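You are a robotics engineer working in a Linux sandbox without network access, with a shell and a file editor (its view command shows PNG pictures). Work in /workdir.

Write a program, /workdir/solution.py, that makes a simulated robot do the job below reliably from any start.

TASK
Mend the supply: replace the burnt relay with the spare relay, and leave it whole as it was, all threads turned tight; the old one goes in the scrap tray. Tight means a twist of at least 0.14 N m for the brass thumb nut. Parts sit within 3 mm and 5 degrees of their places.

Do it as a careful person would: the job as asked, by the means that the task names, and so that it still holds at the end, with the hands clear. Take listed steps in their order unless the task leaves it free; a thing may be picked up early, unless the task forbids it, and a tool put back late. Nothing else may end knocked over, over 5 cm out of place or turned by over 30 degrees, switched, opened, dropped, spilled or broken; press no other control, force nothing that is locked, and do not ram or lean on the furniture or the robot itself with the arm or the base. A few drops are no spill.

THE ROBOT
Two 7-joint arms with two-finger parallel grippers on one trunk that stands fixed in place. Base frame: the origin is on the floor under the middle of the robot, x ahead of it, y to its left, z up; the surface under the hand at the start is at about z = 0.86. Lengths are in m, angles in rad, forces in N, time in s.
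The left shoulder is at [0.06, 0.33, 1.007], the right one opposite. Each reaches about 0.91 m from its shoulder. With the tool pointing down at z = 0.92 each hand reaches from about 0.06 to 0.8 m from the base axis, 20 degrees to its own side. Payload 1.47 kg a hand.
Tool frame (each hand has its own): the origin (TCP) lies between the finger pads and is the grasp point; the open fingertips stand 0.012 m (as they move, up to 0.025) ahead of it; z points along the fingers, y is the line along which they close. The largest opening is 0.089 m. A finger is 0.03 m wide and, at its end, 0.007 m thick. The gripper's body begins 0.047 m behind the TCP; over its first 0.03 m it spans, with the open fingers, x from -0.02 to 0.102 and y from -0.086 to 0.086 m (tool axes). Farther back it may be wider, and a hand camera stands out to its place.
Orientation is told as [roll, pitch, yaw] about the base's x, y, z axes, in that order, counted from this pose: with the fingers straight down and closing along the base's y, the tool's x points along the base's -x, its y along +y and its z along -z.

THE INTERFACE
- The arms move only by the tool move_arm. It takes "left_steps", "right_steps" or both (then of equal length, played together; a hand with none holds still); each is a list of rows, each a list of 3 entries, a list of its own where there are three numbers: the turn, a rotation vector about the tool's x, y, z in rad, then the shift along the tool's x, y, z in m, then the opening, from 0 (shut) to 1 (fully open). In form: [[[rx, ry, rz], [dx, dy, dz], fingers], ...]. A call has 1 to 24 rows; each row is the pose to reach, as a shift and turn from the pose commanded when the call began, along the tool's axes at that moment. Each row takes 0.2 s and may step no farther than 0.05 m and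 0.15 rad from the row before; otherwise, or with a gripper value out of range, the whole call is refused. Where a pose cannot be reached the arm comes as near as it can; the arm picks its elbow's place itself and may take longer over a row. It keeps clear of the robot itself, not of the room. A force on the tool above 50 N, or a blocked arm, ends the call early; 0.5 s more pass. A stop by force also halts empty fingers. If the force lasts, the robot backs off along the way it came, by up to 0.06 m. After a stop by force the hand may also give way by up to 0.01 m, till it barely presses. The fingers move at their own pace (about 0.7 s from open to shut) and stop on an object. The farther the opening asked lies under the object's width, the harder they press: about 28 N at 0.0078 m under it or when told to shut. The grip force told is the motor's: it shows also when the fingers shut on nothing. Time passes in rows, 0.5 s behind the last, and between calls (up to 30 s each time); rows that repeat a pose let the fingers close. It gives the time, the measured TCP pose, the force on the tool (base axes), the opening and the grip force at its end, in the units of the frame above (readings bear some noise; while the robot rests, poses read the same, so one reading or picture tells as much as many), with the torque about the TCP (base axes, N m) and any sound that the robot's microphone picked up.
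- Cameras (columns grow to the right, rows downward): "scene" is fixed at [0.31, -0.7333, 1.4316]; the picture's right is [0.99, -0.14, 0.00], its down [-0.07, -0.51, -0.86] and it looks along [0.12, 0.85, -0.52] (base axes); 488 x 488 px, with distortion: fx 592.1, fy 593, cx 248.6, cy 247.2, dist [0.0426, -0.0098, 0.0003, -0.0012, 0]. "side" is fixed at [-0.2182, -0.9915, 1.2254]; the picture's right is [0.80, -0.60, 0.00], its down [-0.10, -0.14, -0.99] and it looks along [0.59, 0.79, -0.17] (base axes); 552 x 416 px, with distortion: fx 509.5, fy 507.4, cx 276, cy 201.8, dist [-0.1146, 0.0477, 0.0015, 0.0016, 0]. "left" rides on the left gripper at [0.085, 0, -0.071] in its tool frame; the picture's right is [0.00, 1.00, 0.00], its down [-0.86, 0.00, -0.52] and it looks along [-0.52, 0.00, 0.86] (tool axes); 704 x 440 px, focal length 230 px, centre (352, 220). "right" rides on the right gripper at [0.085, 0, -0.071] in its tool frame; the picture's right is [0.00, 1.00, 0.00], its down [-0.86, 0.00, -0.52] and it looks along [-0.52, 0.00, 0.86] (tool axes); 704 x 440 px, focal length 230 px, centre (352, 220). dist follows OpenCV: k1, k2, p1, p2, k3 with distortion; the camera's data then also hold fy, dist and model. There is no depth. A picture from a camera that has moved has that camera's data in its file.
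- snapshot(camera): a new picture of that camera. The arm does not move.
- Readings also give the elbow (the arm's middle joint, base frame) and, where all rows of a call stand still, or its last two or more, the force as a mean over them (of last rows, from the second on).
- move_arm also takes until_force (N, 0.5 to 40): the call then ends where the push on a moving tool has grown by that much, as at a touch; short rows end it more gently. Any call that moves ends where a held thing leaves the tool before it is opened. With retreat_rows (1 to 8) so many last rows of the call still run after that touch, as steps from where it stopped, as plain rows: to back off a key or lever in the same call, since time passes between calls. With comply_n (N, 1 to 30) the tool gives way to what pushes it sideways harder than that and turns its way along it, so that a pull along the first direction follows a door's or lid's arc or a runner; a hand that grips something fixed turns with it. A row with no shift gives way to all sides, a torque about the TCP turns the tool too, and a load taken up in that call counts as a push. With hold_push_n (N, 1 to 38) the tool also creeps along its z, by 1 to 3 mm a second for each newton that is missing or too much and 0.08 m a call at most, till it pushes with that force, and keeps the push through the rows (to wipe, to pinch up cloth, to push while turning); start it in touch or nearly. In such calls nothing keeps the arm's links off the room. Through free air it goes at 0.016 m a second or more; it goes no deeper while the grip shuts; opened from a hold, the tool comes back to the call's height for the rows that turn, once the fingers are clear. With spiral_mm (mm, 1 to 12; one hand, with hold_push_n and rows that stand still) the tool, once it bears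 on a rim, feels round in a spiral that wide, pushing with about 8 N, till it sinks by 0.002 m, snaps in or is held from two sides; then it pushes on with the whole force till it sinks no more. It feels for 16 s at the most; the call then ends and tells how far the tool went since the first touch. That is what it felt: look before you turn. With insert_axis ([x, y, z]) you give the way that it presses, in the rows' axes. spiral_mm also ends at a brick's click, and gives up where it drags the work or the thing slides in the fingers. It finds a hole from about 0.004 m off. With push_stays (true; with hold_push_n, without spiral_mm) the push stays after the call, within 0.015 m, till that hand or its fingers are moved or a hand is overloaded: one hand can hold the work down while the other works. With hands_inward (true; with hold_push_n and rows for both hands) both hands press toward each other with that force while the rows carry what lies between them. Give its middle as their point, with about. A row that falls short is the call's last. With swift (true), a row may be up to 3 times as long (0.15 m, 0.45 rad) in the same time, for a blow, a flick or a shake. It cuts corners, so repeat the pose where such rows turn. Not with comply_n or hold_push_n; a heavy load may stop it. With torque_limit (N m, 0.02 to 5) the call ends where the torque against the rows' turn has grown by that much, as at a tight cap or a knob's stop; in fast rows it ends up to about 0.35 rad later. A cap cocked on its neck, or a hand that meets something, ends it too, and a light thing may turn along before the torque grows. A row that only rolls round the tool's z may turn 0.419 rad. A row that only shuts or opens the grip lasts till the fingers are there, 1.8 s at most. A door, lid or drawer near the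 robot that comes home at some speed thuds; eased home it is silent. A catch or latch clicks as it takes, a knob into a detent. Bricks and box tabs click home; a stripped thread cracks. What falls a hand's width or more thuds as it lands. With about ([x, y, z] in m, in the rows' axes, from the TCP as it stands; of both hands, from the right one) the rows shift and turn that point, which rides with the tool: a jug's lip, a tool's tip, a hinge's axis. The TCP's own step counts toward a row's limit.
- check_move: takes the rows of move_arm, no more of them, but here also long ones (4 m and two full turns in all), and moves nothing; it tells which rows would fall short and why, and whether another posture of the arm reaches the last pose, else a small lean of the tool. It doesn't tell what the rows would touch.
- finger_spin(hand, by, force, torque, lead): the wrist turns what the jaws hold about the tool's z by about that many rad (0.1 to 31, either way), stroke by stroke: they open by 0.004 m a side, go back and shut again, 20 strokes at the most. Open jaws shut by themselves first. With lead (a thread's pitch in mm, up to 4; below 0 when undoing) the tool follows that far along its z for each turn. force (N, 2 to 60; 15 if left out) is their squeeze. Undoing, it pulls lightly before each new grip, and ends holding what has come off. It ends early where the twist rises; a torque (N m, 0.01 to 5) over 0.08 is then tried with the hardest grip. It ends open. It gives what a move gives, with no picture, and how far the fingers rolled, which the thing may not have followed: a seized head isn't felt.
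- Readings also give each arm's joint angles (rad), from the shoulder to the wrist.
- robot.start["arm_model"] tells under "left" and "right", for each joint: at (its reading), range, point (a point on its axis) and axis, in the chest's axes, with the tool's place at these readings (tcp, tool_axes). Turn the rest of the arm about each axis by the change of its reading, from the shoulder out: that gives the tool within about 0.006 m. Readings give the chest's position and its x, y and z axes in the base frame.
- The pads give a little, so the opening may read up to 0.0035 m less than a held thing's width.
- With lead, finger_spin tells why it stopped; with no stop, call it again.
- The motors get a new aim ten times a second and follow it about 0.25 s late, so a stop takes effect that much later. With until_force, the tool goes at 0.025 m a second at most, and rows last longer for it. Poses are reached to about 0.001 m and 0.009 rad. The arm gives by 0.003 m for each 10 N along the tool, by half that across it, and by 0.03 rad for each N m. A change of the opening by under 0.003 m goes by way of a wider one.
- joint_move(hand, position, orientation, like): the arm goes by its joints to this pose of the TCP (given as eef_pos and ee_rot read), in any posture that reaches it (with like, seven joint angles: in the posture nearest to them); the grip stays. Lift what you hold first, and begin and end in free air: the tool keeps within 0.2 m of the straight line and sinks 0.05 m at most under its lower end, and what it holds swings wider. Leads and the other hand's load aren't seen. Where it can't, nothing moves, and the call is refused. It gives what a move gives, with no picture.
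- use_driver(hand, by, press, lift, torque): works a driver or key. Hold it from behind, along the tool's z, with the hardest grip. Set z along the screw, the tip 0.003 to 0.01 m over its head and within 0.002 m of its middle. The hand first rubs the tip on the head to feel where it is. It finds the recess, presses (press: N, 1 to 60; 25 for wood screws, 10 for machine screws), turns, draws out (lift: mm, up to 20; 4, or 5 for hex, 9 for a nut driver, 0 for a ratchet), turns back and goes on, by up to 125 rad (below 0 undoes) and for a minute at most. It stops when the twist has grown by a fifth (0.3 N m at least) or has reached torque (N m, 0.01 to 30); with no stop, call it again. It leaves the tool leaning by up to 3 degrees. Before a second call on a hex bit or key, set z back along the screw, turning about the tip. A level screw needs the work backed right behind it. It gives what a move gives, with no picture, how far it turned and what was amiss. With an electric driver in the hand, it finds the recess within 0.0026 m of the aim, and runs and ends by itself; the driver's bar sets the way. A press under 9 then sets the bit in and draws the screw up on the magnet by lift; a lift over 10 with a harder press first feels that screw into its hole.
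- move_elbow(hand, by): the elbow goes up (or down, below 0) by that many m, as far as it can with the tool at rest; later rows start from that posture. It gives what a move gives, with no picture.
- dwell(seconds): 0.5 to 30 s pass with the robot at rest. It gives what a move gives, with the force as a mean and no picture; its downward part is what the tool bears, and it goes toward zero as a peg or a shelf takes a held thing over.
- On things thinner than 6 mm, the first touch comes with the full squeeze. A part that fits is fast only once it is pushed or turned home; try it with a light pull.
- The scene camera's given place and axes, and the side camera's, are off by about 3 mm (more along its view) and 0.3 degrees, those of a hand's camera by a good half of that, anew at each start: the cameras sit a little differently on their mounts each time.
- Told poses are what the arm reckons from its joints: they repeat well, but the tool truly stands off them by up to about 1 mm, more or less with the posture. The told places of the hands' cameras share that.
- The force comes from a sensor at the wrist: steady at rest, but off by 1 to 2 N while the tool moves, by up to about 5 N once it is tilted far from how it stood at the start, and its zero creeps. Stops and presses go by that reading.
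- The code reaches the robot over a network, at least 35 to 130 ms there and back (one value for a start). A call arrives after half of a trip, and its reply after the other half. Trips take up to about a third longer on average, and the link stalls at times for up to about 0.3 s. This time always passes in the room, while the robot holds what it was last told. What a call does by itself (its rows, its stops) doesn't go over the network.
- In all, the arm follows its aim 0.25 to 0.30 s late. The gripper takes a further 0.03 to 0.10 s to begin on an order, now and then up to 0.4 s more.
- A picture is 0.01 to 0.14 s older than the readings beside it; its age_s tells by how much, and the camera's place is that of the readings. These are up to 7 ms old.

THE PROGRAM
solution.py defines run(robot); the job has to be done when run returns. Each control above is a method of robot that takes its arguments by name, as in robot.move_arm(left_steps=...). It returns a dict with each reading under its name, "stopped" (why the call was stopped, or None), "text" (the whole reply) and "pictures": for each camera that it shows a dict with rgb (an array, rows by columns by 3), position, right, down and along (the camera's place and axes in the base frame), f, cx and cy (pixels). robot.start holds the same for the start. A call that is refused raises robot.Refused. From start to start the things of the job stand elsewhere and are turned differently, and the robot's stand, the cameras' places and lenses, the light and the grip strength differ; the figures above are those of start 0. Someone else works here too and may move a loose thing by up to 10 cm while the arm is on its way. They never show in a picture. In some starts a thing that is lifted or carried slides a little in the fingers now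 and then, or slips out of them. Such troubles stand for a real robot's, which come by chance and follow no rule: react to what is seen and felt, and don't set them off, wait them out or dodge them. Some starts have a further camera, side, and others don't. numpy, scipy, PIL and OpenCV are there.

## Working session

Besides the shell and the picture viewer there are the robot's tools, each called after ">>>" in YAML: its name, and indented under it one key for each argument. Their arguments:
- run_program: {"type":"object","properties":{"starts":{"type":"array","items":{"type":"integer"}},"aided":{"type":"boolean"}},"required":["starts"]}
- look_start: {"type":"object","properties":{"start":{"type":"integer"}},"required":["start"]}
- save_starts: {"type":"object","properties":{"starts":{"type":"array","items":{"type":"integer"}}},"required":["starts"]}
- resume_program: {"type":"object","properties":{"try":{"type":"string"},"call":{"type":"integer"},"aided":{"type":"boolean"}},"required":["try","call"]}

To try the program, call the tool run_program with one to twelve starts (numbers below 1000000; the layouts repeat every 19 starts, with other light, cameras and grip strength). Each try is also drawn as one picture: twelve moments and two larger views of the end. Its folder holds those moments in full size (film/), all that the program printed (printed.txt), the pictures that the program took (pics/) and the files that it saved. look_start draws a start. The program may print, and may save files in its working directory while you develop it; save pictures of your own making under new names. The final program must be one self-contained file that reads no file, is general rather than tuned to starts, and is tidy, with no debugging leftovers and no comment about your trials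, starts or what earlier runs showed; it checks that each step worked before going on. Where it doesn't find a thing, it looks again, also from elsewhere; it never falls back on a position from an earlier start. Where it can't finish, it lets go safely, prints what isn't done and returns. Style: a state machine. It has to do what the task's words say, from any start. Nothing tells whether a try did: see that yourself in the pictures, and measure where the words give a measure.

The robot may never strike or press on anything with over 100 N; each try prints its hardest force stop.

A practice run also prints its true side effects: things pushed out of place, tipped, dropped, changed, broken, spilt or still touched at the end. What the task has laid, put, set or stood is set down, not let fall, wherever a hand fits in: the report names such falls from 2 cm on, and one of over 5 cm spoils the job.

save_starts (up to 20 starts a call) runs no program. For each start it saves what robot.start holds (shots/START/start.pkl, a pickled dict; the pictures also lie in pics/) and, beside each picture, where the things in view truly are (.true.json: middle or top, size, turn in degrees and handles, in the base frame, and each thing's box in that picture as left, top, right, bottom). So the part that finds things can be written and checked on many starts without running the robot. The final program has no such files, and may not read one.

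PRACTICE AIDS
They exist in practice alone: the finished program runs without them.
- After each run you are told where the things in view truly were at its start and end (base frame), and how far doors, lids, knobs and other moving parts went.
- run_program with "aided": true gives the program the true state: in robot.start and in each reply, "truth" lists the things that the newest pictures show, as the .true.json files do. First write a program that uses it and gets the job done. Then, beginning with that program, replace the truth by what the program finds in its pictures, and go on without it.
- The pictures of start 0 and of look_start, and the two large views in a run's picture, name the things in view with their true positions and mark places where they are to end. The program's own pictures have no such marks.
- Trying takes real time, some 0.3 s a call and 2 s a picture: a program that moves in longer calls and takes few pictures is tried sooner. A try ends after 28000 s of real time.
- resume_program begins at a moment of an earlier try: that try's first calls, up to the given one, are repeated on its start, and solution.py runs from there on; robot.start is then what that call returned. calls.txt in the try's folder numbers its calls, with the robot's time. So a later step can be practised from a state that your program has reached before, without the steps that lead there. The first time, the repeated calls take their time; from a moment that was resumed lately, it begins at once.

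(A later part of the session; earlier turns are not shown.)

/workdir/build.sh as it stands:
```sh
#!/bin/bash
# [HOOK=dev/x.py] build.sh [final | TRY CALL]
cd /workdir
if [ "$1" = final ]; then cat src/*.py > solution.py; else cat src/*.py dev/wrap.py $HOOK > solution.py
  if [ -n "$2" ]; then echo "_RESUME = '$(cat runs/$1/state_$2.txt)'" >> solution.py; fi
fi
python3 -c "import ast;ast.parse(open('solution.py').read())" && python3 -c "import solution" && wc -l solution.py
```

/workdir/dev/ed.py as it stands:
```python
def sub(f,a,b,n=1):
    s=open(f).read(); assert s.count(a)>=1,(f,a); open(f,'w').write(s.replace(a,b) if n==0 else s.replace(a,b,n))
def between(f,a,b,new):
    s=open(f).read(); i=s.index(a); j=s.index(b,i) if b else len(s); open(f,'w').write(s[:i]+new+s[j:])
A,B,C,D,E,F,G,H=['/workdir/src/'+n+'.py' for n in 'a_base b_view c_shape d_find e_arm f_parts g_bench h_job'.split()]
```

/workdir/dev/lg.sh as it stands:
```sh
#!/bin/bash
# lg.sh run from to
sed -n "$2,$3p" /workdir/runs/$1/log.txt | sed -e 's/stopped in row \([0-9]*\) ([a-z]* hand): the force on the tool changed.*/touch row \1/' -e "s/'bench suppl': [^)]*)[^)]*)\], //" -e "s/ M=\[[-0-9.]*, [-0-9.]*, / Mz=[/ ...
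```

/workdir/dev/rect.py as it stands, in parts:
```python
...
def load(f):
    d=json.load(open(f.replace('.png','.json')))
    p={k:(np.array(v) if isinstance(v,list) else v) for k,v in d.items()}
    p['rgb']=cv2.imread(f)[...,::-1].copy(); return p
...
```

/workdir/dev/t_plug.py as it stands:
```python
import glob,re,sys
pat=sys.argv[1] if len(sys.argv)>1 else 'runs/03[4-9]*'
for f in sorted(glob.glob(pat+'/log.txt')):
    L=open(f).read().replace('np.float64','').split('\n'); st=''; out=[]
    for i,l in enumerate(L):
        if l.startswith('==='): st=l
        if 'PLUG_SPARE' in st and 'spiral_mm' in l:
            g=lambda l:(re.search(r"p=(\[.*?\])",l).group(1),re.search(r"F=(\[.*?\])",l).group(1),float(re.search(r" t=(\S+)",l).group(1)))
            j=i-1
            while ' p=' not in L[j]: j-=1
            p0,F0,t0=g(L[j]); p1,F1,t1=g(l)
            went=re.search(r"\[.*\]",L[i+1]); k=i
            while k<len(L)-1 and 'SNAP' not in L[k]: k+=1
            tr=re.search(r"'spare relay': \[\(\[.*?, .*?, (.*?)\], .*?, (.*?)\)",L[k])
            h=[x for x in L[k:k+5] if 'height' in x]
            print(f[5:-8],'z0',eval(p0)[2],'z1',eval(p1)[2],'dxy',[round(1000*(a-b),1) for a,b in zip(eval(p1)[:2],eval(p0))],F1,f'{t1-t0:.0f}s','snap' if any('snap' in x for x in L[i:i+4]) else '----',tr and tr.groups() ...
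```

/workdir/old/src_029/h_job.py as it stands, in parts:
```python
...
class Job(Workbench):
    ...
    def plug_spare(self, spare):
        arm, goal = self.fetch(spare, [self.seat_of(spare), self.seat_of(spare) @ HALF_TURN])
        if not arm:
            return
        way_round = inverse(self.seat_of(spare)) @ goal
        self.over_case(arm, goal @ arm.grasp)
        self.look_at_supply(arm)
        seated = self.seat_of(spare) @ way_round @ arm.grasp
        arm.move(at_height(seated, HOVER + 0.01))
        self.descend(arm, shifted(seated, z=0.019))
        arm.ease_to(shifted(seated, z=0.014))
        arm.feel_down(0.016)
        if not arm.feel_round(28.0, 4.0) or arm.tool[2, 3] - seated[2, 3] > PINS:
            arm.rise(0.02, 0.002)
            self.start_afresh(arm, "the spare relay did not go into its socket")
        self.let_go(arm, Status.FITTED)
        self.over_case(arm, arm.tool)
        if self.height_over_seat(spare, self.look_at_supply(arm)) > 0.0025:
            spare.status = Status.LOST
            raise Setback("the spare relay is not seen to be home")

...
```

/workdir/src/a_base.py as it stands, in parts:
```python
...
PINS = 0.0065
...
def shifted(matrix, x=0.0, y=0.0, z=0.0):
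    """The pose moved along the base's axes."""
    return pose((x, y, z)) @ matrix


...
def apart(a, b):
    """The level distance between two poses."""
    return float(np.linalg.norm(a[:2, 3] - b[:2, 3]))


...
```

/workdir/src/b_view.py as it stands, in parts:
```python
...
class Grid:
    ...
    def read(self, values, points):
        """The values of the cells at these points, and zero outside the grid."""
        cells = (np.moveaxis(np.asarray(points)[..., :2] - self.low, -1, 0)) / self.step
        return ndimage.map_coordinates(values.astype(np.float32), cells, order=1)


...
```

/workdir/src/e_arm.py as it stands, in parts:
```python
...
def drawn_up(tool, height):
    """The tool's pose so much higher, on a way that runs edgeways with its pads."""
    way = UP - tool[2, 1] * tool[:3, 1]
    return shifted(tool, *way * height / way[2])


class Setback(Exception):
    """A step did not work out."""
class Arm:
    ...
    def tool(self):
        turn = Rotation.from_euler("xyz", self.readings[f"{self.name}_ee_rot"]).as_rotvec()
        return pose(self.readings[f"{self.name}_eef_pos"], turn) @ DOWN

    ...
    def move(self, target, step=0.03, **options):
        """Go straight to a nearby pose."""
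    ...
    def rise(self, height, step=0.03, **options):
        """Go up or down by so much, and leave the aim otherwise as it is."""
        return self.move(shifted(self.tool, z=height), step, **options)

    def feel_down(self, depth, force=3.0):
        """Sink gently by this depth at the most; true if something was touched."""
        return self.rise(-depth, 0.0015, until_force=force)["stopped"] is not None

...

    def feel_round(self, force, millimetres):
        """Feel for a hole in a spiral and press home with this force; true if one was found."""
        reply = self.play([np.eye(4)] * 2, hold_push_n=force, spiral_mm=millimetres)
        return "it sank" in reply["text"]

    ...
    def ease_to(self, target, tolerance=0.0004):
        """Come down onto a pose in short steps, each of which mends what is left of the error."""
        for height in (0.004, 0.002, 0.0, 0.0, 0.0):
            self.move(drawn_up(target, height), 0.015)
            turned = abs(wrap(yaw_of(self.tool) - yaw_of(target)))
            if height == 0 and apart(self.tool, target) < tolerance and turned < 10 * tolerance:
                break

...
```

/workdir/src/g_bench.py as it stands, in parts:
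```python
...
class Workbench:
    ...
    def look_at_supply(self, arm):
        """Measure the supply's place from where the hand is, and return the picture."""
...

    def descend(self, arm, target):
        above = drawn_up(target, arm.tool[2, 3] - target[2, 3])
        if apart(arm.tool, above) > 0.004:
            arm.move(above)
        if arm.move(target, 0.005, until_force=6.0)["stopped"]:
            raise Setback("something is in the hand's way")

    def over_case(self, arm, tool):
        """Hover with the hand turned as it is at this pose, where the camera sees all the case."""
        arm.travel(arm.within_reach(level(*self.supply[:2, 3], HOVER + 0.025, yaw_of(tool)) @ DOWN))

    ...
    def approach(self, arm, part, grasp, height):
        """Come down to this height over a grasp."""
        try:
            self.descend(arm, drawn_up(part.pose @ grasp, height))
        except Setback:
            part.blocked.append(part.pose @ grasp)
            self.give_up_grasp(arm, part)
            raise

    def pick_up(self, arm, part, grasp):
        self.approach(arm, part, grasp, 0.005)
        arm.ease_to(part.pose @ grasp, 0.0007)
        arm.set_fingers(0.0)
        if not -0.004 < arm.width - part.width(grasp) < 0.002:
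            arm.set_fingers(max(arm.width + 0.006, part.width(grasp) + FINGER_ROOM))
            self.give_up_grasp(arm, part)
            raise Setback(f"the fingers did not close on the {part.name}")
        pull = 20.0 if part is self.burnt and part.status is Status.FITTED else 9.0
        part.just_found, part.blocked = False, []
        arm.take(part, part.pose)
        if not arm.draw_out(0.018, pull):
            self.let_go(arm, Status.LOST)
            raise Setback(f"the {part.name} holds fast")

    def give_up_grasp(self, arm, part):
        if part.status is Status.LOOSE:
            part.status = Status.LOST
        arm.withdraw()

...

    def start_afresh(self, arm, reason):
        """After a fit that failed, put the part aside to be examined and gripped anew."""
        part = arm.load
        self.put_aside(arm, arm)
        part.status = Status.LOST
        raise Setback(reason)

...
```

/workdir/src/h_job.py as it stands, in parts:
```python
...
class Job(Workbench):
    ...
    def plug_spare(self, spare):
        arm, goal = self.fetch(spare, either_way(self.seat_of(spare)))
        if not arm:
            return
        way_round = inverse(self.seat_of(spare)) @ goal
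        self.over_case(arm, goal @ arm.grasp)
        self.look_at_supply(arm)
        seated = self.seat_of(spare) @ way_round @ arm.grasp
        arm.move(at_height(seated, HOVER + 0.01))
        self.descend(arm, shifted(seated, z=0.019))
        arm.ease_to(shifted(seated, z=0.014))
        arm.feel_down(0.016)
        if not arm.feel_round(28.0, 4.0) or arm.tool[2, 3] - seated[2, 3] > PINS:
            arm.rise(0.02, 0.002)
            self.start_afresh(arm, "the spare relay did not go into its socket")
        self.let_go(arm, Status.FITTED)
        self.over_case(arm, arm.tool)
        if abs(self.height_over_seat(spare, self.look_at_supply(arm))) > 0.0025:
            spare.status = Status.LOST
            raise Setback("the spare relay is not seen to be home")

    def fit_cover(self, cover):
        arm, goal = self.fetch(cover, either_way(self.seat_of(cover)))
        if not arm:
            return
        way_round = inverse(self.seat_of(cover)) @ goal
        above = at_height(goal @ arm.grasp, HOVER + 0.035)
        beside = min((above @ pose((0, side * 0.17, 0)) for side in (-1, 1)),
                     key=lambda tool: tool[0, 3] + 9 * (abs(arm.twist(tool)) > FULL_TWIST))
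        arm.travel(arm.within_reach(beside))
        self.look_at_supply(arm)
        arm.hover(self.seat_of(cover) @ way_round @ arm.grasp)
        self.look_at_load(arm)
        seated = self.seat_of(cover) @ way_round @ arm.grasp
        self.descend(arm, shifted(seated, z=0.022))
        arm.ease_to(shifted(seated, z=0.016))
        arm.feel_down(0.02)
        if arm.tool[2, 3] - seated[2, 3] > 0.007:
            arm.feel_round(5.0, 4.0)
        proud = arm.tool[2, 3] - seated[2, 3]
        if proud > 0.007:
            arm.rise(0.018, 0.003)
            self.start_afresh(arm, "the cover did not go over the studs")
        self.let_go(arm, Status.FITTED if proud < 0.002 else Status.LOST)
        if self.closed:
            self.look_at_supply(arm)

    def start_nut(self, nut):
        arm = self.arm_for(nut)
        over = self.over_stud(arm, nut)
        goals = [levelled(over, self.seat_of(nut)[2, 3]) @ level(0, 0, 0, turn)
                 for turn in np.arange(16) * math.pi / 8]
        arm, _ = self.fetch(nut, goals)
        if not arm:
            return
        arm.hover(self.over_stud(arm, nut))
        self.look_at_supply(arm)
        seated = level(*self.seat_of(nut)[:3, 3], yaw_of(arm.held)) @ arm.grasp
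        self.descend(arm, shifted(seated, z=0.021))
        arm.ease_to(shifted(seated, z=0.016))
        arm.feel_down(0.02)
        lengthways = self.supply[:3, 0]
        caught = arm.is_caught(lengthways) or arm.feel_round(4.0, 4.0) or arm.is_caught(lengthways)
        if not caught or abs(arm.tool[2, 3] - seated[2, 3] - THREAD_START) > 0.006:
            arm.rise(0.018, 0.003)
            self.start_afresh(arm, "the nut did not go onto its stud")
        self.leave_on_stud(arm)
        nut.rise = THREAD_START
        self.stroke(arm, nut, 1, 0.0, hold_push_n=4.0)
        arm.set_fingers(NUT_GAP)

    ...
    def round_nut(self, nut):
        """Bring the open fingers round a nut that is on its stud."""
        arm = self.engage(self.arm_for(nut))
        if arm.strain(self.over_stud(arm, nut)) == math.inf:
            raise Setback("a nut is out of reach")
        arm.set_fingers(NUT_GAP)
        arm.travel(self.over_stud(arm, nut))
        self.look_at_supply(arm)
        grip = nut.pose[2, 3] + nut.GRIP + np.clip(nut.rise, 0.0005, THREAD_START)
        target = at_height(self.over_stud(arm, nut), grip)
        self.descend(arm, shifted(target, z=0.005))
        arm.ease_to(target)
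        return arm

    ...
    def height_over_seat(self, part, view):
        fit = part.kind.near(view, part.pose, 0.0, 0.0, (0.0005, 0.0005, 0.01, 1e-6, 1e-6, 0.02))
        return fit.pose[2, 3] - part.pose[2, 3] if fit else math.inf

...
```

```bash
cd /workdir; dev/lg.sh 039_start73 34 80 230 | sed -E 's/brass thumb.*//; s/bench suppl.*spare/spare/'
```

```text
  224 t=368.8 joint r {} p=[0.5351, 0.0217, 1.0048] r=[-0.001, 0.0, -1.73] F=[0.1, 0.0, -0.6] Mz=[0.01] w=0.0348 g=0.0
  226 t=369.9 SNAP#6 right truth {spare relay: [([0.556, -0.003, 0.89], 137.0, 90)], 
  227 t=372.5 joint r {} p=[0.5512, -0.002, 1.0053] r=[-0.001, -0.004, 2.955] F=[-0.1, 0.1, 0.0] Mz=[0.01] w=0.0348 g=0.0
  229 t=373.5 SNAP#7 right truth {spare relay: [([0.556, -0.003, 0.89], 137.0, 90)], 
  230 t=376.1 joint r {} p=[0.5294, -0.018, 1.0048] r=[-0.003, -0.002, 1.457] F=[0.1, 0.4, -0.6] Mz=[0.01] w=0.0348 g=0.1
  232 t=377.1 SNAP#8 right truth {spare relay: [([0.556, -0.003, 0.89], 137.0, 90)], 
    lying_at NONE
    examine spare relay [0.532 0.002 0.959] -> NONE
  233 t=408.0 move_ r {n: 1, rz: 0.0, d: [0.0, 0.0, 0.0], o: 35.0} p=[0.5294, -0.0178, 1.0048] r=[-0.003, -0.002, 1.459] F=[0.0, -0.2, -0.4] Mz=[0.0] w=0.0348 g=0.0
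  234 t=409.6 move_ r {n: 1, rz: 0.038, d: [4.6, -24.7, -0.1], o: 35.0} p=[0.5528, -0.0246, 1.0056] r=[0.005, 0.002, 1.417] F=[0.4, 0.3, -0.7] Mz=[0.0] w=0.0348 g=0.0
  236 t=410.7 SNAP#9 right truth {spare relay: [([0.556, -0.003, 0.89], 137.0, 90)], 
  237 t=413.2 joint r {} p=[0.5753, -0.009, 1.0056] r=[0.002, -0.002, 2.922] F=[-0.2, -0.1, -0.7] Mz=[0.0] w=0.0348 g=0.0
  239 t=414.3 SNAP#10 right truth {spare relay: [([0.556, -0.003, 0.89], 137.0, 90)], 
  240 t=417.6 joint r {} p=[0.5603, 0.0144, 1.0056] r=[0.001, -0.002, -1.764] F=[0.5, 0.0, -0.2] Mz=[0.0] w=0.0348 g=0.0
  242 t=418.7 SNAP#11 right truth {spare relay: [([0.556, -0.003, 0.89], 137.0, 90)], 
  243 t=421.3 joint r {} p=[0.5368, 0.0002, 1.0048] r=[0.001, -0.002, -0.261] F=[0.3, -0.1, -0.1] Mz=[-0.01] w=0.0348 g=0.0
  245 t=422.4 SNAP#12 right truth {spare relay: [([0.556, -0.003, 0.89], 137.0, 90)], 
    lying_at s=0.99 n=224
    examine spare relay [ 0.556 -0.005  0.885] -> [0.5606 0.0176 0.8904 yaw 76.74 tilt 90.00]
    locate spare relay -> [0.5606 0.0176 0.8904 yaw 76.74 tilt 90.00] centre [ 0.5551 -0.0058  0.8904] axis [-0.23 -0.97  0.  ]
  246 t=453.4 move_ r {n: 1, rz: -0.0, d: [10.1, 26.4, -5.1], o: 35.0} p=[0.5337, 0.0279, 1.01] r=[0.001, -0.002, -0.263] F=[0.2, 0.7, -0.2] Mz=[0.0] w=0.0348 g=0.0
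  248 t=454.4 SNAP#13 right truth {spare relay: [([0.556, -0.003, 0.89], 137.0, 90)], 
    near THE_CASE from [0.5340 0.0284 0.8597 yaw -60.47 tilt 0.14] -> [0.5331 0.0288 0.8599 yaw -61.47 tilt 0.06] s=0.99 n=139 d=0.08
=== PLUG_SPARE spare relay t=454.4 call 248
    grasp spare relay right [0.0167 -0.0000 0.0150 yaw 180.00 tilt 90.00] clear 12.1
  249 t=455.8 move_ r {n: 1, rz: 0.0, d: [0.0, 0.0, 0.0], o: np.float64(42.0)} p=[0.5339, 0.0276, 1.0101] r=[0.001, -0.002, -0.265] F=[0.2, -0.1, -0.2] Mz=[0.0] w=0.042 g=0.1
  250 t=458.3 joint r {} p=[0.5572, 0.0024, 0.9848] r=[0.0, -0.003, -1.801] F=[0.3, 0.1, 0.0] Mz=[0.0] w=0.042 g=0.1
  252 t=459.4 SNAP#14 right truth {spare relay: [([0.556, -0.003, 0.89], 137.0, 90)], 
    near THE_SPARE from [0.5606 0.0176 0.8904 yaw 76.74 tilt 90.00] -> [0.5603 0.0173 0.8904 yaw 77.17 tilt 90.00] s=1.00 n=56 d=0.22
  253 t=461.4 move_ r {until_force: 6.0, n: 6, rz: -0.005, d: [0.1, -0.2, 28.0], o: np.float64(42.0)} p=[0.5569, 0.0028, 0.9572] r=[0.0, 0.005, -1.799] F=[0.4, 0.1, 0.0] Mz=[0.0] w=0.042 g=0.2
  255 t=462.4 SNAP#15 right truth {spare relay: [([0.556, -0.003, 0.89], 137.0, 90)], 
    near THE_SPARE from [0.5603 0.0173 0.8904 yaw 77.17 tilt 90.00] -> [0.5600 0.0155 0.8904 yaw 77.11 tilt 90.00] s=0.81 n=56 d=0.27
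  256 t=465.3 move_ r {until_force: 6.0, n: 10, rz: -0.003, d: [-2.2, 0.2, 45.4], o: np.float64(42.0)} p=[0.557, 0.0015, 0.9113] r=[0.0, -0.004, -1.791] F=[0.4, -0.3, -0.2] Mz=[-0.01] w=0.042 g=0.2
  257 t=466.1 move_ r {n: 1, rz: 0.005, d: [-0.6, -0.2, 0.2], o: np.float64(42.0)} p=[0.5561, 0.0005, 0.9111] r=[0.0, 0.004, -1.8] F=[0.5, -0.1, -0.4] Mz=[0.0] w=0.042 g=0.1
  258 t=467.0 move_ r {n: 1, rz: -0.004, d: [0.5, 0.5, 2.0], o: np.float64(42.0)} p=[0.557, 0.0012, 0.9094] r=[0.0, -0.003, -1.791] F=[0.1, -0.1, -0.1] Mz=[-0.01] w=0.042 g=0.1
  259 t=467.8 move_ r {n: 1, rz: 0.005, d: [-0.3, -0.2, 2.3], o: np.float64(42.0)} p=[0.5566, 0.0002, 0.9071] r=[0.0, -0.005, -1.801] F=[0.6, -0.1, -0.1] Mz=[-0.01] w=0.042 g=0.1
  260 t=468.6 move_ r {n: 1, rz: -0.005, d: [0.7, -0.1, 0.0], o: np.float64(42.0)} p=[0.5568, 0.0012, 0.907] r=[0.0, 0.009, -1.791] F=[0.4, 0.1, -0.6] Mz=[-0.01] w=0.042 g=0.1
  261 t=469.6 move_ r {n: 1, rz: 0.0, d: [0.0, 0.0, 0.0], o: 0.0} p=[0.5567, 0.0014, 0.9068] r=[0.0, 0.009, -1.791] F=[0.5, 0.0, -0.5] Mz=[0.0] w=0.028 g=27.8
  262 t=472.0 move_ r {until_force: 9.0, n: 9, rz: 0.0, d: [0.2, 0.0, -18.0], o: 0.0} p=[0.5566, 0.0014, 0.9255] r=[0.0, 0.009, -1.791] F=[0.3, 0.2, -0.7] Mz=[-0.01] w=0.028 g=28.6
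    free_place spare relay -> [0.5726 -0.1501 0.8703 yaw 19.34 tilt 90.00]
  263 t=473.9 move_ r {n: 2, rz: 0.0, d: [0.5, 0.0, -59.5], o: 0.0} p=[0.5564, 0.0015, 0.9846] r=[0.0, 0.009, -1.791] F=[0.3, -0.1, -0.2] Mz=[-0.01] w=0.028 g=28.0
  264 t=476.1 move_ r {n: 7, rz: 0.496, d: [-76.0, 18.3, -0.9], o: 0.0} p=[0.5576, -0.0766, 0.985] r=[0.002, -0.002, -2.288] F=[0.8, -0.1, -0.7] Mz=[0.0] w=0.028 g=28.0
  265 t=477.0 joint r {} p=[0.5581, -0.0769, 0.9851] r=[0.002, -0.002, -2.288] F=[0.4, -0.1, -0.7] Mz=[-0.01] w=0.028 g=28.0
  266 t=479.0 move_ r {n: 7, rz: 0.511, d: [-58.2, 51.8, 0.3], o: 0.0} p=[0.5582, -0.1544, 0.9841] r=[0.0, 0.007, -2.798] F=[0.3, -0.2, -0.8] Mz=[-0.01] w=0.028 g=28.2
  267 t=479.9 joint r {} p=[0.5591, -0.1548, 0.9845] r=[0.0, 0.007, -2.796] F=[0.5, -0.5, -0.8] Mz=[0.0] w=0.028 g=27.9
  268 t=484.1 move_ r {until_force: 5.0, n: 18, rz: 0.003, d: [-0.8, -0.0, 89.8], o: 0.0} p=[0.559, -0.1548, 0.8948] r=[0.003, 0.012, -2.805] F=[0.2, 0.0, -0.2] Mz=[0.0] w=0.028 g=28.1
  269 t=486.0 move_ r {until_force: 3.0, n: 14, rz: 0.0, d: [-0.2, -0.1, 20.0], o: 0.0} p=[0.559, -0.1548, 0.89] r=[0.003, 0.012, -2.805] F=[0.6, 0.0, 0.2] Mz=[0.0] w=0.028 g=27.6
```

```bash
cd /workdir; tail -32 runs/039_start73/log.txt | sed -E "s/np.float64//g; s/'//g; s/ r=\[[^]]*\]//; s/ M=\[[^]]*\]//; s/brass thumb.*//; s/supply cove[^)]*\)\], //; s/stopped in row ([0-9]+).*force on.*/touch \1/" | cut -c1-200
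```

```text
  346 t=647.8 move_ r {n: 1, rz: -0.006, d: [0.0, -0.0, 1.0], o: 0.0} p=[0.5507, -0.0026, 0.9392] F=[0.7, -0.1, -0.8] w=0.0284 g=28.0
  347 t=648.6 move_ r {n: 1, rz: 0.005, d: [-0.2, 0.2, 2.0], o: 0.0} p=[0.551, -0.0022, 0.9369] F=[0.5, 0.0, -0.6] w=0.0284 g=27.7
  348 t=649.4 move_ r {n: 1, rz: -0.004, d: [-0.4, -0.3, 1.7], o: 0.0} p=[0.5509, -0.0029, 0.9355] F=[0.9, 0.3, -0.5] w=0.0284 g=27.8
  349 t=651.7 move_ r {until_force: 3.0, n: 11, rz: -0.0, d: [-0.0, 0.1, 16.0], o: 0.0} p=[0.5509, -0.0029, 0.9268] F=[1.7, 0.4, -0.9] w=0.0284 g=27.7
      > touch 8
  350 t=652.9 move_ r {n: 3, rz: -0.0, d: [-0.0, 3.0, -6.0], o: 0.0} p=[0.5535, -0.0015, 0.9333] F=[0.6, 0.1, -0.8] w=0.0284 g=27.3
  351 t=654.7 move_ r {until_force: 3.0, n: 8, rz: 0.0, d: [-0.0, 0.1, 12.0], o: 0.0} p=[0.5537, -0.0014, 0.9274] F=[0.4, -0.2, 0.4] w=0.028 g=28.2
      > touch 6
  352 t=657.3 move_ r {hold_push_n: 20.0, n: 10, rz: 0.0, d: [0.0, 0.0, 0.0], o: 0.0} p=[0.555, 0.0001, 0.9272] F=[-2.9, -2.8, 17.8] w=0.028 g=28.0
  354 t=658.3 SNAP#32 right truth {bench suppl: [([0.526, 0.025, 0.898], -61.0, 0)], spare relay: [([0.555, 0.0, 0.901], -62.0, 1)], 
  355 t=659.6 move_ r {n: 3, rz: 0.0, d: [0.0, 0.0, -8.0], o: 0.0} p=[0.5553, 0.0002, 0.9273] F=[1.2, 0.4, 7.2] w=0.028 g=28.1
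  356 t=660.8 move_ r {n: 3, rz: 0.0, d: [2.4, -5.3, -5.5], o: 0.0} p=[0.5493, -0.0029, 0.927] F=[3.3, -1.1, -0.1] w=0.028 g=28.3
  357 t=662.3 move_ r {until_force: 3.0, n: 9, rz: 0.0, d: [0.1, 0.1, 12.0], o: 0.0} p=[0.5488, -0.0031, 0.9262] F=[3.1, -0.4, -0.4] w=0.028 g=28.0
      > touch 4
  358 t=664.9 move_ r {hold_push_n: 20.0, n: 10, rz: 0.0, d: [0.0, 0.0, 0.0], o: 0.0} p=[0.5501, -0.0025, 0.9211] F=[0.6, -4.6, 18.3] w=0.028 g=27.9
      > heard: snap
  360 t=665.9 SNAP#33 right truth {bench suppl: [([0.526, 0.025, 0.898], -61.0, 0)], spare relay: [([0.55, -0.003, 0.894], -62.0, 2)], 
  361 t=667.2 move_ r {n: 3, rz: -0.0, d: [-0.1, -0.0, -8.0], o: 0.0} p=[0.5501, -0.0025, 0.9211] F=[4.1, -1.0, 7.3] w=0.028 g=28.2
  362 t=668.6 move_ r {n: 4, rz: -0.002, d: [-0.8, 0.5, -11.7], o: 0.0} p=[0.548, -0.0037, 0.9216] F=[4.2, 1.8, -9.7] w=0.028 g=27.9
  363 t=670.3 move_ r {until_force: 3.0, n: 8, rz: 0.0, d: [0.0, 0.2, 12.0], o: 0.0} p=[0.5481, -0.0036, 0.9216] F=[-0.4, -2.6, -0.6] w=0.028 g=27.9
      > touch 5
  364 t=672.9 move_ r {hold_push_n: 8.0, n: 10, rz: 0.0, d: [0.0, 0.0, 0.0], o: 0.0} p=[0.5482, -0.0034, 0.9214] F=[-3.6, -6.1, 8.8] w=0.028 g=27.6
  366 t=674.0 SNAP#34 right truth {bench suppl: [([0.524, 0.024, 0.898], -62.0, 0)], spare relay: [([0.548, -0.003, 0.895], -62.0, 2)], 
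  367 t=676.6 move_ r {hold_push_n: 12.0, n: 10, rz: 0.0, d: [0.0, 0.0, 0.0], o: 0.0} p=[0.5482, -0.0033, 0.9213] F=[-4.9, -7.1, 12.1] w=0.028 g=28.3
  369 t=677.7 SNAP#35 right truth {bench suppl: [([0.524, 0.024, 0.898], -62.0, 0)], spare relay: [([0.548, -0.003, 0.895], -62.0, 2)], 
  370 t=680.4 move_ r {hold_push_n: 16.0, n: 10, rz: 0.0, d: [0.0, 0.0, 0.0], o: 0.0} p=[0.5484, -0.0033, 0.9212] F=[-7.0, -8.8, 16.6] w=0.028 g=28.0
  372 t=681.5 SNAP#36 right truth {bench suppl: [([0.524, 0.024, 0.898], -62.0, 0)], spare relay: [([0.548, -0.003, 0.894], -62.0, 2)], 
  373 t=684.1 move_ r {hold_push_n: 20.0, n: 10, rz: 0.0, d: [0.0, 0.0, 0.0], o: 0.0} p=[0.5484, -0.0033, 0.9211] F=[-6.1, -8.7, 20.4] w=0.028 g=27.4
  375 t=685.2 SNAP#37 right truth {bench suppl: [([0.524, 0.024, 0.898], -62.0, 0)], spare relay: [([0.548, -0.003, 0.894], -62.0, 2)], 
  376 t=687.9 move_ r {hold_push_n: 28.0, n: 10, rz: 0.0, d: [0.0, 0.0, 0.0], o: 0.0} p=[0.5484, -0.0032, 0.9211] F=[-8.9, -11.2, 28.2] w=0.028 g=27.8
  378 t=688.9 SNAP#38 right truth {bench suppl: [([0.524, 0.024, 0.898], -62.0, 0)], spare relay: [([0.548, -0.003, 0.894], -62.0, 2)], 
END 688.9 {bench supply case: [([0.524, 0.024, 0.898], -62.0, 0)], spare relay: [([0.548, -0.003, 0.894], -62.0, 2)], 
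```

```bash
cd /workdir; python3 - <<'E'
exec(open('dev/ed.py').read())
sub(E,'''    def feel_round(self''','''    def snap_in(self, force):
        """Press straight down with this force; true if something was heard to snap home."""
        return "snap" in self.rise(-0.03, 0.002, until_force=force)["text"]

    def feel_round(self''')
between(G,'    def descend(self','    def over_case','''    def descend(self, arm, target):
        """Come down onto a pose from above; false if something is in the way."""
        above = drawn_up(target, arm.tool[2, 3] - target[2, 3])
        if apart(arm.tool, above) > 0.004:
            arm.move(above)
        return arm.move(target, 0.005, until_force=6.0)["stopped"] is None

''')
between(G,'''        try:
            self.descend(arm, drawn_up''','    def pick_up','''        if not self.descend(arm, drawn_up(part.pose @ grasp, height)):
            part.blocked.append(part.pose @ grasp)
            self.give_up_grasp(arm, part)
            raise Setback(f"something bars the way to the {part.name}")

''')
sub(G,'''    def start_afresh(self''','''    def offer(self, arm, seated):
        """Line up the held part just over its seat, and lower it until it touches."""
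        if not self.descend(arm, shifted(seated, z=0.021)):
            self.start_afresh(arm, f"the {arm.load.name} met something on its way down")
        arm.ease_to(shifted(seated, z=0.016))
        arm.feel_down(0.02)

    def start_afresh(self''')
sub(H,'''        self.descend(arm, shifted(seated, z=0.019))
        arm.ease_to(shifted(seated, z=0.014))
        arm.feel_down(0.016)
        if not arm.feel_round(28.0, 4.0) or arm.tool[2, 3] - seated[2, 3] > PINS:
''','''        self.offer(arm, seated)
        home = arm.snap_in(24.0) or arm.feel_round(28.0, 4.0)
        if not home or arm.tool[2, 3] - seated[2, 3] > PINS:
''')
sub(H,'if abs(self.height_over_seat(spare, self.look_at_supply(arm))) > 0.0025:','if self.height_over_seat(spare, self.look_at_supply(arm)) > 0.0025:')
sub(H,'''        self.descend(arm, shifted(seated, z=0.022))
        arm.ease_to(shifted(seated, z=0.016))
        arm.feel_down(0.02)
''','''        self.offer(arm, seated)
''')
sub(H,'''        self.descend(arm, shifted(seated, z=0.021))
        arm.ease_to(shifted(seated, z=0.016))
        arm.feel_down(0.02)
''','''        self.offer(arm, seated)
''')
sub(H,'''        self.descend(arm, shifted(target, z=0.005))
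''','''        if not self.descend(arm, shifted(target, z=0.005)):
            raise Setback("something bars the way to the nut")
''')
sub('dev/t_plug.py',"'spiral_mm' in l:","('spiral_mm' in l or \"'until_force': 24\" in l):")
E
grep -n "descend" src/*.py; ./build.sh
```

```text
src/g_bench.py:328:    def descend(self, arm, target):
src/g_bench.py:358:        if not self.descend(arm, drawn_up(part.pose @ grasp, height)):
src/g_bench.py:406:        if not self.descend(arm, shifted(seated, z=0.021)):
src/h_job.py:357:        if not self.descend(arm, shifted(target, z=0.005)):
2206 solution.py
```

>>> run_program:
  starts: [73,79,67,81,82,83,84,85,86,87,88,89]
  aided: true

```text
start 73: the program ran to its end; ended at 779 s after 476 calls; force stops 0; side effects: none; picture: runs/040_start73/film.png
truly, at the start (base frame, m): bench supply case middle [0.528, 0.025, 0.898], turned -60.0 degrees; supply cover middle [0.535, 0.029, 0.935], turned -60.0 degrees; spare relay middle [0.619, -0.222, 0.881], turned -117.0 degrees; brass thumb nut middle [0.492, 0.103, 0.933], turned -60.0 degrees; brass thumb nut middle [0.577, -0.046, 0.933], turned -60.0 degrees; burnt relay middle [0.552, -0.003, 0.894], turned -60.0 degrees; scrap top [0.499, 0.33, 0.864], turned -90.0 degrees; scrap tray middle [0.499, 0.33, 0.875], turned -90.0 degrees
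truly, at the end (base frame, m): bench supply case middle [0.526, 0.024, 0.898], turned -62.0 degrees; supply cover middle [0.533, 0.028, 0.935], turned -62.0 degrees; spare relay middle [0.55, -0.004, 0.894], turned -62.0 degrees; brass thumb nut middle [0.492, 0.104, 0.933], turned 174.0 degrees; brass thumb nut middle [0.573, -0.048, 0.933], turned 23.0 degrees; burnt relay middle [0.499, 0.331, 0.885], turned -45.0 degrees; scrap top [0.499, 0.33, 0.864], turned -90.0 degrees; scrap tray middle [0.499, 0.33, 0.875], turned -90.0 degrees
t=608.4 A nut is on its seat and bears a twist of 0.23 N m.
t=759.8 A nut is on its seat and bears a twist of 0.23 N m.
t=779.1 The supply is mended.

start 79: the program ran to its end; ended at 807 s after 487 calls; force stops 0; side effects: none; picture: runs/040_start79/film.png
truly, at the start (base frame, m): bench supply case middle [0.584, 0.032, 0.898], turned -85.0 degrees; supply cover middle [0.592, 0.033, 0.935], turned -85.0 degrees; spare relay middle [0.607, -0.161, 0.881], turned 65.0 degrees; brass thumb nut middle [0.585, 0.118, 0.933], turned -85.0 degrees; brass thumb nut middle [0.599, -0.053, 0.933], turned -85.0 degrees; burnt relay middle [0.595, -0.003, 0.894], turned -85.0 degrees; scrap top [0.549, 0.28, 0.864], turned -90.0 degrees; scrap tray middle [0.549, 0.28, 0.875], turned -90.0 degrees
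truly, at the end (base frame, m): bench supply case middle [0.583, 0.032, 0.898], turned -85.0 degrees; supply cover middle [0.59, 0.032, 0.935], turned -85.0 degrees; spare relay middle [0.594, -0.004, 0.894], turned 95.0 degrees; brass thumb nut middle [0.584, 0.118, 0.933], turned 68.0 degrees; brass thumb nut middle [0.598, -0.053, 0.933], turned 95.0 degrees; burnt relay middle [0.55, 0.281, 0.885], turned -44.0 degrees; scrap top [0.549, 0.28, 0.864], turned -90.0 degrees; scrap tray middle [0.549, 0.28, 0.875], turned -90.0 degrees
t=628.5 A nut is on its seat and bears a twist of 0.27 N m.
t=792.7 A nut is on its seat and bears a twist of 0.24 N m.
t=807.5 The supply is mended.

start 67: the program ran to its end; ended at 1241 s after 683 calls; force stops 0; side effects: none; picture: runs/040_start67/film.png
truly, at the start (base frame, m): bench supply case middle [0.452, 0.062, 0.898], turned -22.0 degrees; supply cover middle [0.455, 0.069, 0.935], turned -22.0 degrees; spare relay middle [0.34, -0.177, 0.881], turned 102.0 degrees; brass thumb nut middle [0.376, 0.101, 0.933], turned -22.0 degrees; brass thumb nut middle [0.535, 0.037, 0.933], turned -22.0 degrees; burnt relay middle [0.489, 0.056, 0.894], turned -22.0 degrees; scrap top [0.399, 0.28, 0.864], turned -90.0 degrees; scrap tray middle [0.399, 0.28, 0.875], turned -90.0 degrees; supply leaflet middle [0.725, 0.233, 0.993], turned -91.0 degrees
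truly, at the end (base frame, m): bench supply case middle [0.452, 0.061, 0.898], turned -22.0 degrees; supply cover middle [0.455, 0.069, 0.935], turned -22.0 degrees; spare relay middle [0.488, 0.054, 0.895], turned 158.0 degrees; brass thumb nut middle [0.375, 0.101, 0.933], turned -128.0 degrees; brass thumb nut middle [0.535, 0.036, 0.933], turned -170.0 degrees; burnt relay middle [0.399, 0.282, 0.885], turned -46.0 degrees; scrap top [0.399, 0.28, 0.864], turned -90.0 degrees; scrap tray middle [0.399, 0.28, 0.875], turned -90.0 degrees
t=115.6 PARK_NUT: joint_move was refused: it found no way there; nothing moved.
t=117.9 PARK_NUT: joint_move was refused: it found no way there; nothing moved.
t=379.7 PLUG_SPARE: the spare relay slipped out of the fingers.
t=530.6 PLUG_SPARE: the spare relay slipped out of the fingers.
t=829.5 FIT_COVER: the cover slipped out of the fingers.
t=1072.7 A nut is on its seat and bears a twist of 0.20 N m.
t=1221.5 A nut is on its seat and bears a twist of 0.20 N m.
t=1240.8 The supply is mended.

start 81: the program ran to its end; ended at 811 s after 473 calls; force stops 0; side effects: none; picture: runs/040_start81/film.png
truly, at the start (base frame, m): bench supply case middle [0.542, -0.014, 0.898], turned -27.0 degrees; supply cover middle [0.545, -0.007, 0.935], turned -27.0 degrees; spare relay middle [0.525, -0.222, 0.881], turned -124.0 degrees; brass thumb nut middle [0.469, 0.032, 0.933], turned -27.0 degrees; brass thumb nut middle [0.622, -0.046, 0.933], turned -27.0 degrees; burnt relay middle [0.577, -0.023, 0.894], turned -27.0 degrees; scrap top [0.499, 0.23, 0.864], turned -90.0 degrees; scrap tray middle [0.499, 0.23, 0.875], turned -90.0 degrees
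truly, at the end (base frame, m): bench supply case middle [0.541, -0.016, 0.898], turned -27.0 degrees; supply cover middle [0.545, -0.01, 0.935], turned -27.0 degrees; spare relay middle [0.576, -0.026, 0.895], turned -27.0 degrees; brass thumb nut middle [0.468, 0.03, 0.933], turned -153.0 degrees; brass thumb nut middle [0.621, -0.048, 0.933], turned 140.0 degrees; burnt relay middle [0.499, 0.23, 0.885], turned -45.0 degrees; scrap top [0.499, 0.23, 0.864], turned -90.0 degrees; scrap tray middle [0.499, 0.23, 0.875], turned -90.0 degrees
t=634.3 A nut is on its seat and bears a twist of 0.21 N m.
t=788.5 A nut is on its seat and bears a twist of 0.25 N m.
t=810.8 The supply is mended.

start 82: the program ran to its end; ended at 766 s after 459 calls; force stops 0; side effects: none; picture: runs/040_start82/film.png
truly, at the start (base frame, m): bench supply case middle [0.57, -0.106, 0.898], turned -116.0 degrees; supply cover middle [0.577, -0.109, 0.935], turned -116.0 degrees; spare relay middle [0.607, -0.345, 0.881], turned 156.0 degrees; brass thumb nut middle [0.614, -0.032, 0.933], turned -116.0 degrees; brass thumb nut middle [0.54, -0.187, 0.933], turned -116.0 degrees; burnt relay middle [0.561, -0.142, 0.894], turned -116.0 degrees; scrap top [0.549, 0.13, 0.864], turned -90.0 degrees; scrap tray middle [0.549, 0.13, 0.875], turned -90.0 degrees
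truly, at the end (base frame, m): bench supply case middle [0.569, -0.107, 0.898], turned -116.0 degrees; supply cover middle [0.577, -0.111, 0.935], turned -116.0 degrees; spare relay middle [0.56, -0.143, 0.895], turned 64.0 degrees; brass thumb nut middle [0.614, -0.033, 0.933], turned 110.0 degrees; brass thumb nut middle [0.539, -0.188, 0.933], turned 112.0 degrees; burnt relay middle [0.549, 0.129, 0.885], turned -90.0 degrees; scrap top [0.549, 0.13, 0.864], turned -90.0 degrees
t=583.3 A nut is on its seat and bears a twist of 0.24 N m.
t=748.8 A nut is on its seat and bears a twist of 0.21 N m.
t=766.0 The supply is mended.

start 83: the program ran to its end; ended at 775 s after 484 calls; force stops 0; side effects: none; picture: runs/040_start83/film.png
truly, at the start (base frame, m): bench supply case middle [0.561, -0.022, 0.898], turned -74.0 degrees; supply cover middle [0.569, -0.02, 0.935], turned -74.0 degrees; spare relay middle [0.6, -0.184, 0.881], turned 15.0 degrees; brass thumb nut middle [0.546, 0.063, 0.933], turned -74.0 degrees; brass thumb nut middle [0.592, -0.103, 0.933], turned -74.0 degrees; burnt relay middle [0.579, -0.055, 0.894], turned -74.0 degrees; scrap top [0.499, 0.18, 0.864], turned -90.0 degrees; scrap tray middle [0.499, 0.18, 0.875], turned -90.0 degrees
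truly, at the end (base frame, m): bench supply case middle [0.56, -0.023, 0.898], turned -75.0 degrees; supply cover middle [0.568, -0.022, 0.935], turned -75.0 degrees; spare relay middle [0.577, -0.056, 0.894], turned 105.0 degrees; brass thumb nut middle [0.545, 0.062, 0.933], turned 144.0 degrees; brass thumb nut middle [0.589, -0.104, 0.933], turned 68.0 degrees; burnt relay middle [0.5, 0.181, 0.885], turned -45.0 degrees; scrap top [0.499, 0.18, 0.864], turned -90.0 degrees; scrap tray middle [0.499, 0.18, 0.875], turned -90.0 degrees
t=604.7 A nut is on its seat and bears a twist of 0.21 N m.
t=756.5 A nut is on its seat and bears a twist of 0.21 N m.
t=774.6 The supply is mended.

start 84: the program ran to its end; ended at 842 s after 492 calls; force stops 0; side effects: none; picture: runs/040_start84/film.png
truly, at the start (base frame, m): bench supply case middle [0.496, -0.17, 0.898], turned -103.0 degrees; supply cover middle [0.504, -0.172, 0.935], turned -103.0 degrees; spare relay middle [0.47, -0.367, 0.881], turned 94.0 degrees; brass thumb nut middle [0.523, -0.088, 0.933], turned -103.0 degrees; brass thumb nut middle [0.484, -0.256, 0.933], turned -103.0 degrees; scrap top [0.449, 0.13, 0.864], turned -90.0 degrees; scrap tray middle [0.449, 0.13, 0.875], turned -90.0 degrees
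truly, at the end (base frame, m): bench supply case middle [0.496, -0.17, 0.898], turned -103.0 degrees; supply cover middle [0.505, -0.172, 0.935], turned -103.0 degrees; spare relay middle [0.496, -0.207, 0.894], turned 76.0 degrees; brass thumb nut middle [0.524, -0.088, 0.933], turned 133.0 degrees; brass thumb nut middle [0.485, -0.256, 0.933], turned -33.0 degrees; burnt relay middle [0.449, 0.131, 0.885], turned -45.0 degrees; scrap top [0.449, 0.13, 0.864], turned -90.0 degrees
t=384.3 FIT_COVER: the cover slipped out of the fingers.
t=639.9 A nut is on its seat and bears a twist of 0.25 N m.
t=823.9 A nut is on its seat and bears a twist of 0.22 N m.
t=841.7 The supply is mended.

start 85: the program ran to its end; ended at 754 s after 456 calls; force stops 0; side effects: none; picture: runs/040_start85/film.png
truly, at the start (base frame, m): bench supply case middle [0.507, -0.177, 0.898], turned -81.0 degrees; supply cover middle [0.515, -0.176, 0.935], turned -81.0 degrees; spare relay middle [0.461, -0.324, 0.881], turned -24.0 degrees; brass thumb nut middle [0.501, -0.091, 0.933], turned -81.0 degrees; brass thumb nut middle [0.529, -0.261, 0.933], turned -81.0 degrees; burnt relay middle [0.521, -0.212, 0.894], turned -81.0 degrees; scrap top [0.498, 0.06, 0.864], turned 106.0 degrees; scrap tray middle [0.498, 0.06, 0.875], turned 106.0 degrees
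truly, at the end (base frame, m): bench supply case middle [0.507, -0.178, 0.898], turned -81.0 degrees; supply cover middle [0.515, -0.175, 0.935], turned -81.0 degrees; spare relay middle [0.521, -0.212, 0.894], turned 99.0 degrees; brass thumb nut middle [0.501, -0.091, 0.933], turned 174.0 degrees; brass thumb nut middle [0.529, -0.261, 0.933], turned 47.0 degrees; burnt relay middle [0.499, 0.062, 0.885], turned -45.0 degrees; scrap top [0.498, 0.06, 0.864], turned 106.0 degrees
t=588.6 A nut is on its seat and bears a twist of 0.24 N m.
t=736.5 A nut is on its seat and bears a twist of 0.21 N m.
t=754.4 The supply is mended.

start 86: the program ran to its end; ended at 798 s after 479 calls; force stops 0; side effects: none; picture: runs/040_start86/film.png
truly, at the start (base frame, m): bench supply case middle [0.452, 0.062, 0.898], turned -22.0 degrees; supply cover middle [0.455, 0.069, 0.935], turned -22.0 degrees; spare relay middle [0.34, -0.177, 0.881], turned 102.0 degrees; brass thumb nut middle [0.376, 0.101, 0.933], turned -22.0 degrees; brass thumb nut middle [0.535, 0.037, 0.933], turned -22.0 degrees; scrap top [0.399, 0.28, 0.864], turned -90.0 degrees; scrap tray middle [0.399, 0.28, 0.875], turned -90.0 degrees; supply leaflet middle [0.725, 0.233, 0.993], turned -91.0 degrees
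truly, at the end (base frame, m): bench supply case middle [0.452, 0.061, 0.898], turned -22.0 degrees; supply cover middle [0.456, 0.068, 0.935], turned -22.0 degrees; spare relay middle [0.488, 0.056, 0.895], turned 158.0 degrees; brass thumb nut middle [0.376, 0.101, 0.933], turned -128.0 degrees; brass thumb nut middle [0.535, 0.036, 0.933], turned 134.0 degrees; burnt relay middle [0.399, 0.281, 0.885], turned -45.0 degrees; scrap top [0.399, 0.28, 0.864], turned -90.0 degrees; scrap tray middle [0.399, 0.28, 0.875], turned -90.0 degrees
t=601.2 A nut is on its seat and bears a twist of 0.22 N m.
t=778.4 A nut is on its seat and bears a twist of 0.20 N m.
t=797.8 The supply is mended.

start 87: the program ran to its end; ended at 813 s after 498 calls; force stops 0; side effects: none; picture: runs/040_start87/film.png
truly, at the start (base frame, m): bench supply case middle [0.591, -0.087, 0.898], turned -110.0 degrees; supply cover middle [0.598, -0.09, 0.935], turned -110.0 degrees; spare relay middle [0.731, -0.086, 0.881], turned -69.0 degrees; brass thumb nut middle [0.628, -0.009, 0.933], turned -110.0 degrees; brass thumb nut middle [0.568, -0.171, 0.933], turned -110.0 degrees; scrap top [0.689, 0.184, 0.864], turned -20.0 degrees
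truly, at the end (base frame, m): bench supply case middle [0.589, -0.087, 0.898], turned -111.0 degrees; supply cover middle [0.597, -0.09, 0.935], turned -111.0 degrees; spare relay middle [0.584, -0.124, 0.894], turned 69.0 degrees; brass thumb nut middle [0.627, -0.009, 0.933], turned 119.0 degrees; brass thumb nut middle [0.566, -0.17, 0.933], turned 115.0 degrees; burnt relay middle [0.689, 0.183, 0.885], turned -44.0 degrees; scrap top [0.689, 0.184, 0.864], turned -20.0 degrees
t=644.5 A nut is on its seat and bears a twist of 0.23 N m.
t=791.1 A nut is on its seat and bears a twist of 0.27 N m.
t=812.5 The supply is mended.

start 88: the program ran to its end; ended at 821 s after 503 calls; force stops 0; side effects: none; picture: runs/040_start88/film.png
truly, at the start (base frame, m): bench supply case middle [0.645, 0.107, 0.898], turned -105.0 degrees; supply cover middle [0.653, 0.105, 0.935], turned -105.0 degrees; spare relay middle [0.628, -0.198, 0.881], turned -42.0 degrees; brass thumb nut middle [0.675, 0.188, 0.933], turned -105.0 degrees; brass thumb nut middle [0.631, 0.022, 0.933], turned -105.0 degrees; scrap top [0.549, 0.33, 0.864], turned -90.0 degrees; scrap tray middle [0.549, 0.33, 0.875], turned -90.0 degrees
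truly, at the end (base frame, m): bench supply case middle [0.644, 0.107, 0.898], turned -105.0 degrees; supply cover middle [0.652, 0.105, 0.935], turned -105.0 degrees; spare relay middle [0.643, 0.07, 0.894], turned -105.0 degrees; brass thumb nut middle [0.674, 0.188, 0.933], turned 79.0 degrees; brass thumb nut middle [0.63, 0.022, 0.933], turned -9.0 degrees; burnt relay middle [0.549, 0.33, 0.885], turned -135.0 degrees; scrap top [0.549, 0.33, 0.864], turned -90.0 degrees; scrap tray middle [0.549, 0.33, 0.875], turned -90.0 degrees
t=648.4 A nut is on its seat and bears a twist of 0.31 N m.
t=807.0 A nut is on its seat and bears a twist of 0.27 N m.
t=821.3 The supply is mended.

start 89: the program ran to its end; ended at 634 s after 332 calls; force stops 0; side effects: none; picture: runs/040_start89/film.png
truly, at the start (base frame, m): bench supply case middle [0.581, -0.181, 0.898], turned -113.0 degrees; supply cover middle [0.589, -0.184, 0.935], turned -113.0 degrees; spare relay middle [0.434, -0.319, 0.881], turned -94.0 degrees; brass thumb nut middle [0.622, -0.105, 0.933], turned -113.0 degrees; brass thumb nut middle [0.555, -0.263, 0.933], turned -113.0 degrees; scrap top [0.499, 0.13, 0.864], turned -90.0 degrees; scrap tray middle [0.499, 0.13, 0.875], turned -90.0 degrees
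truly, at the end (base frame, m): bench supply case middle [0.58, -0.181, 0.898], turned -114.0 degrees; supply cover middle [0.518, -0.431, 0.871], turned -149.0 degrees; spare relay middle [0.57, -0.175, 0.884], turned -122.0 degrees; brass thumb nut middle [0.471, -0.045, 0.866], turned 93.0 degrees; brass thumb nut middle [0.423, -0.174, 0.866], turned -97.0 degrees; burnt relay middle [0.499, 0.126, 0.885], turned -90.0 degrees; scrap top [0.499, 0.13, 0.864], turned -90.0 degrees
t=335.9 PLUG_SPARE: the spare relay slipped out of the fingers.
t=395.4 PLUG_SPARE: something bars the way to the spare relay.
t=458.7 PLUG_SPARE: something bars the way to the spare relay.
t=515.4 PLUG_SPARE: something bars the way to the spare relay.
t=578.6 PLUG_SPARE: something bars the way to the spare relay.
t=633.7 Not done: the spare relay is not plugged in; the cover is not on; a thumb nut is not tight.
```

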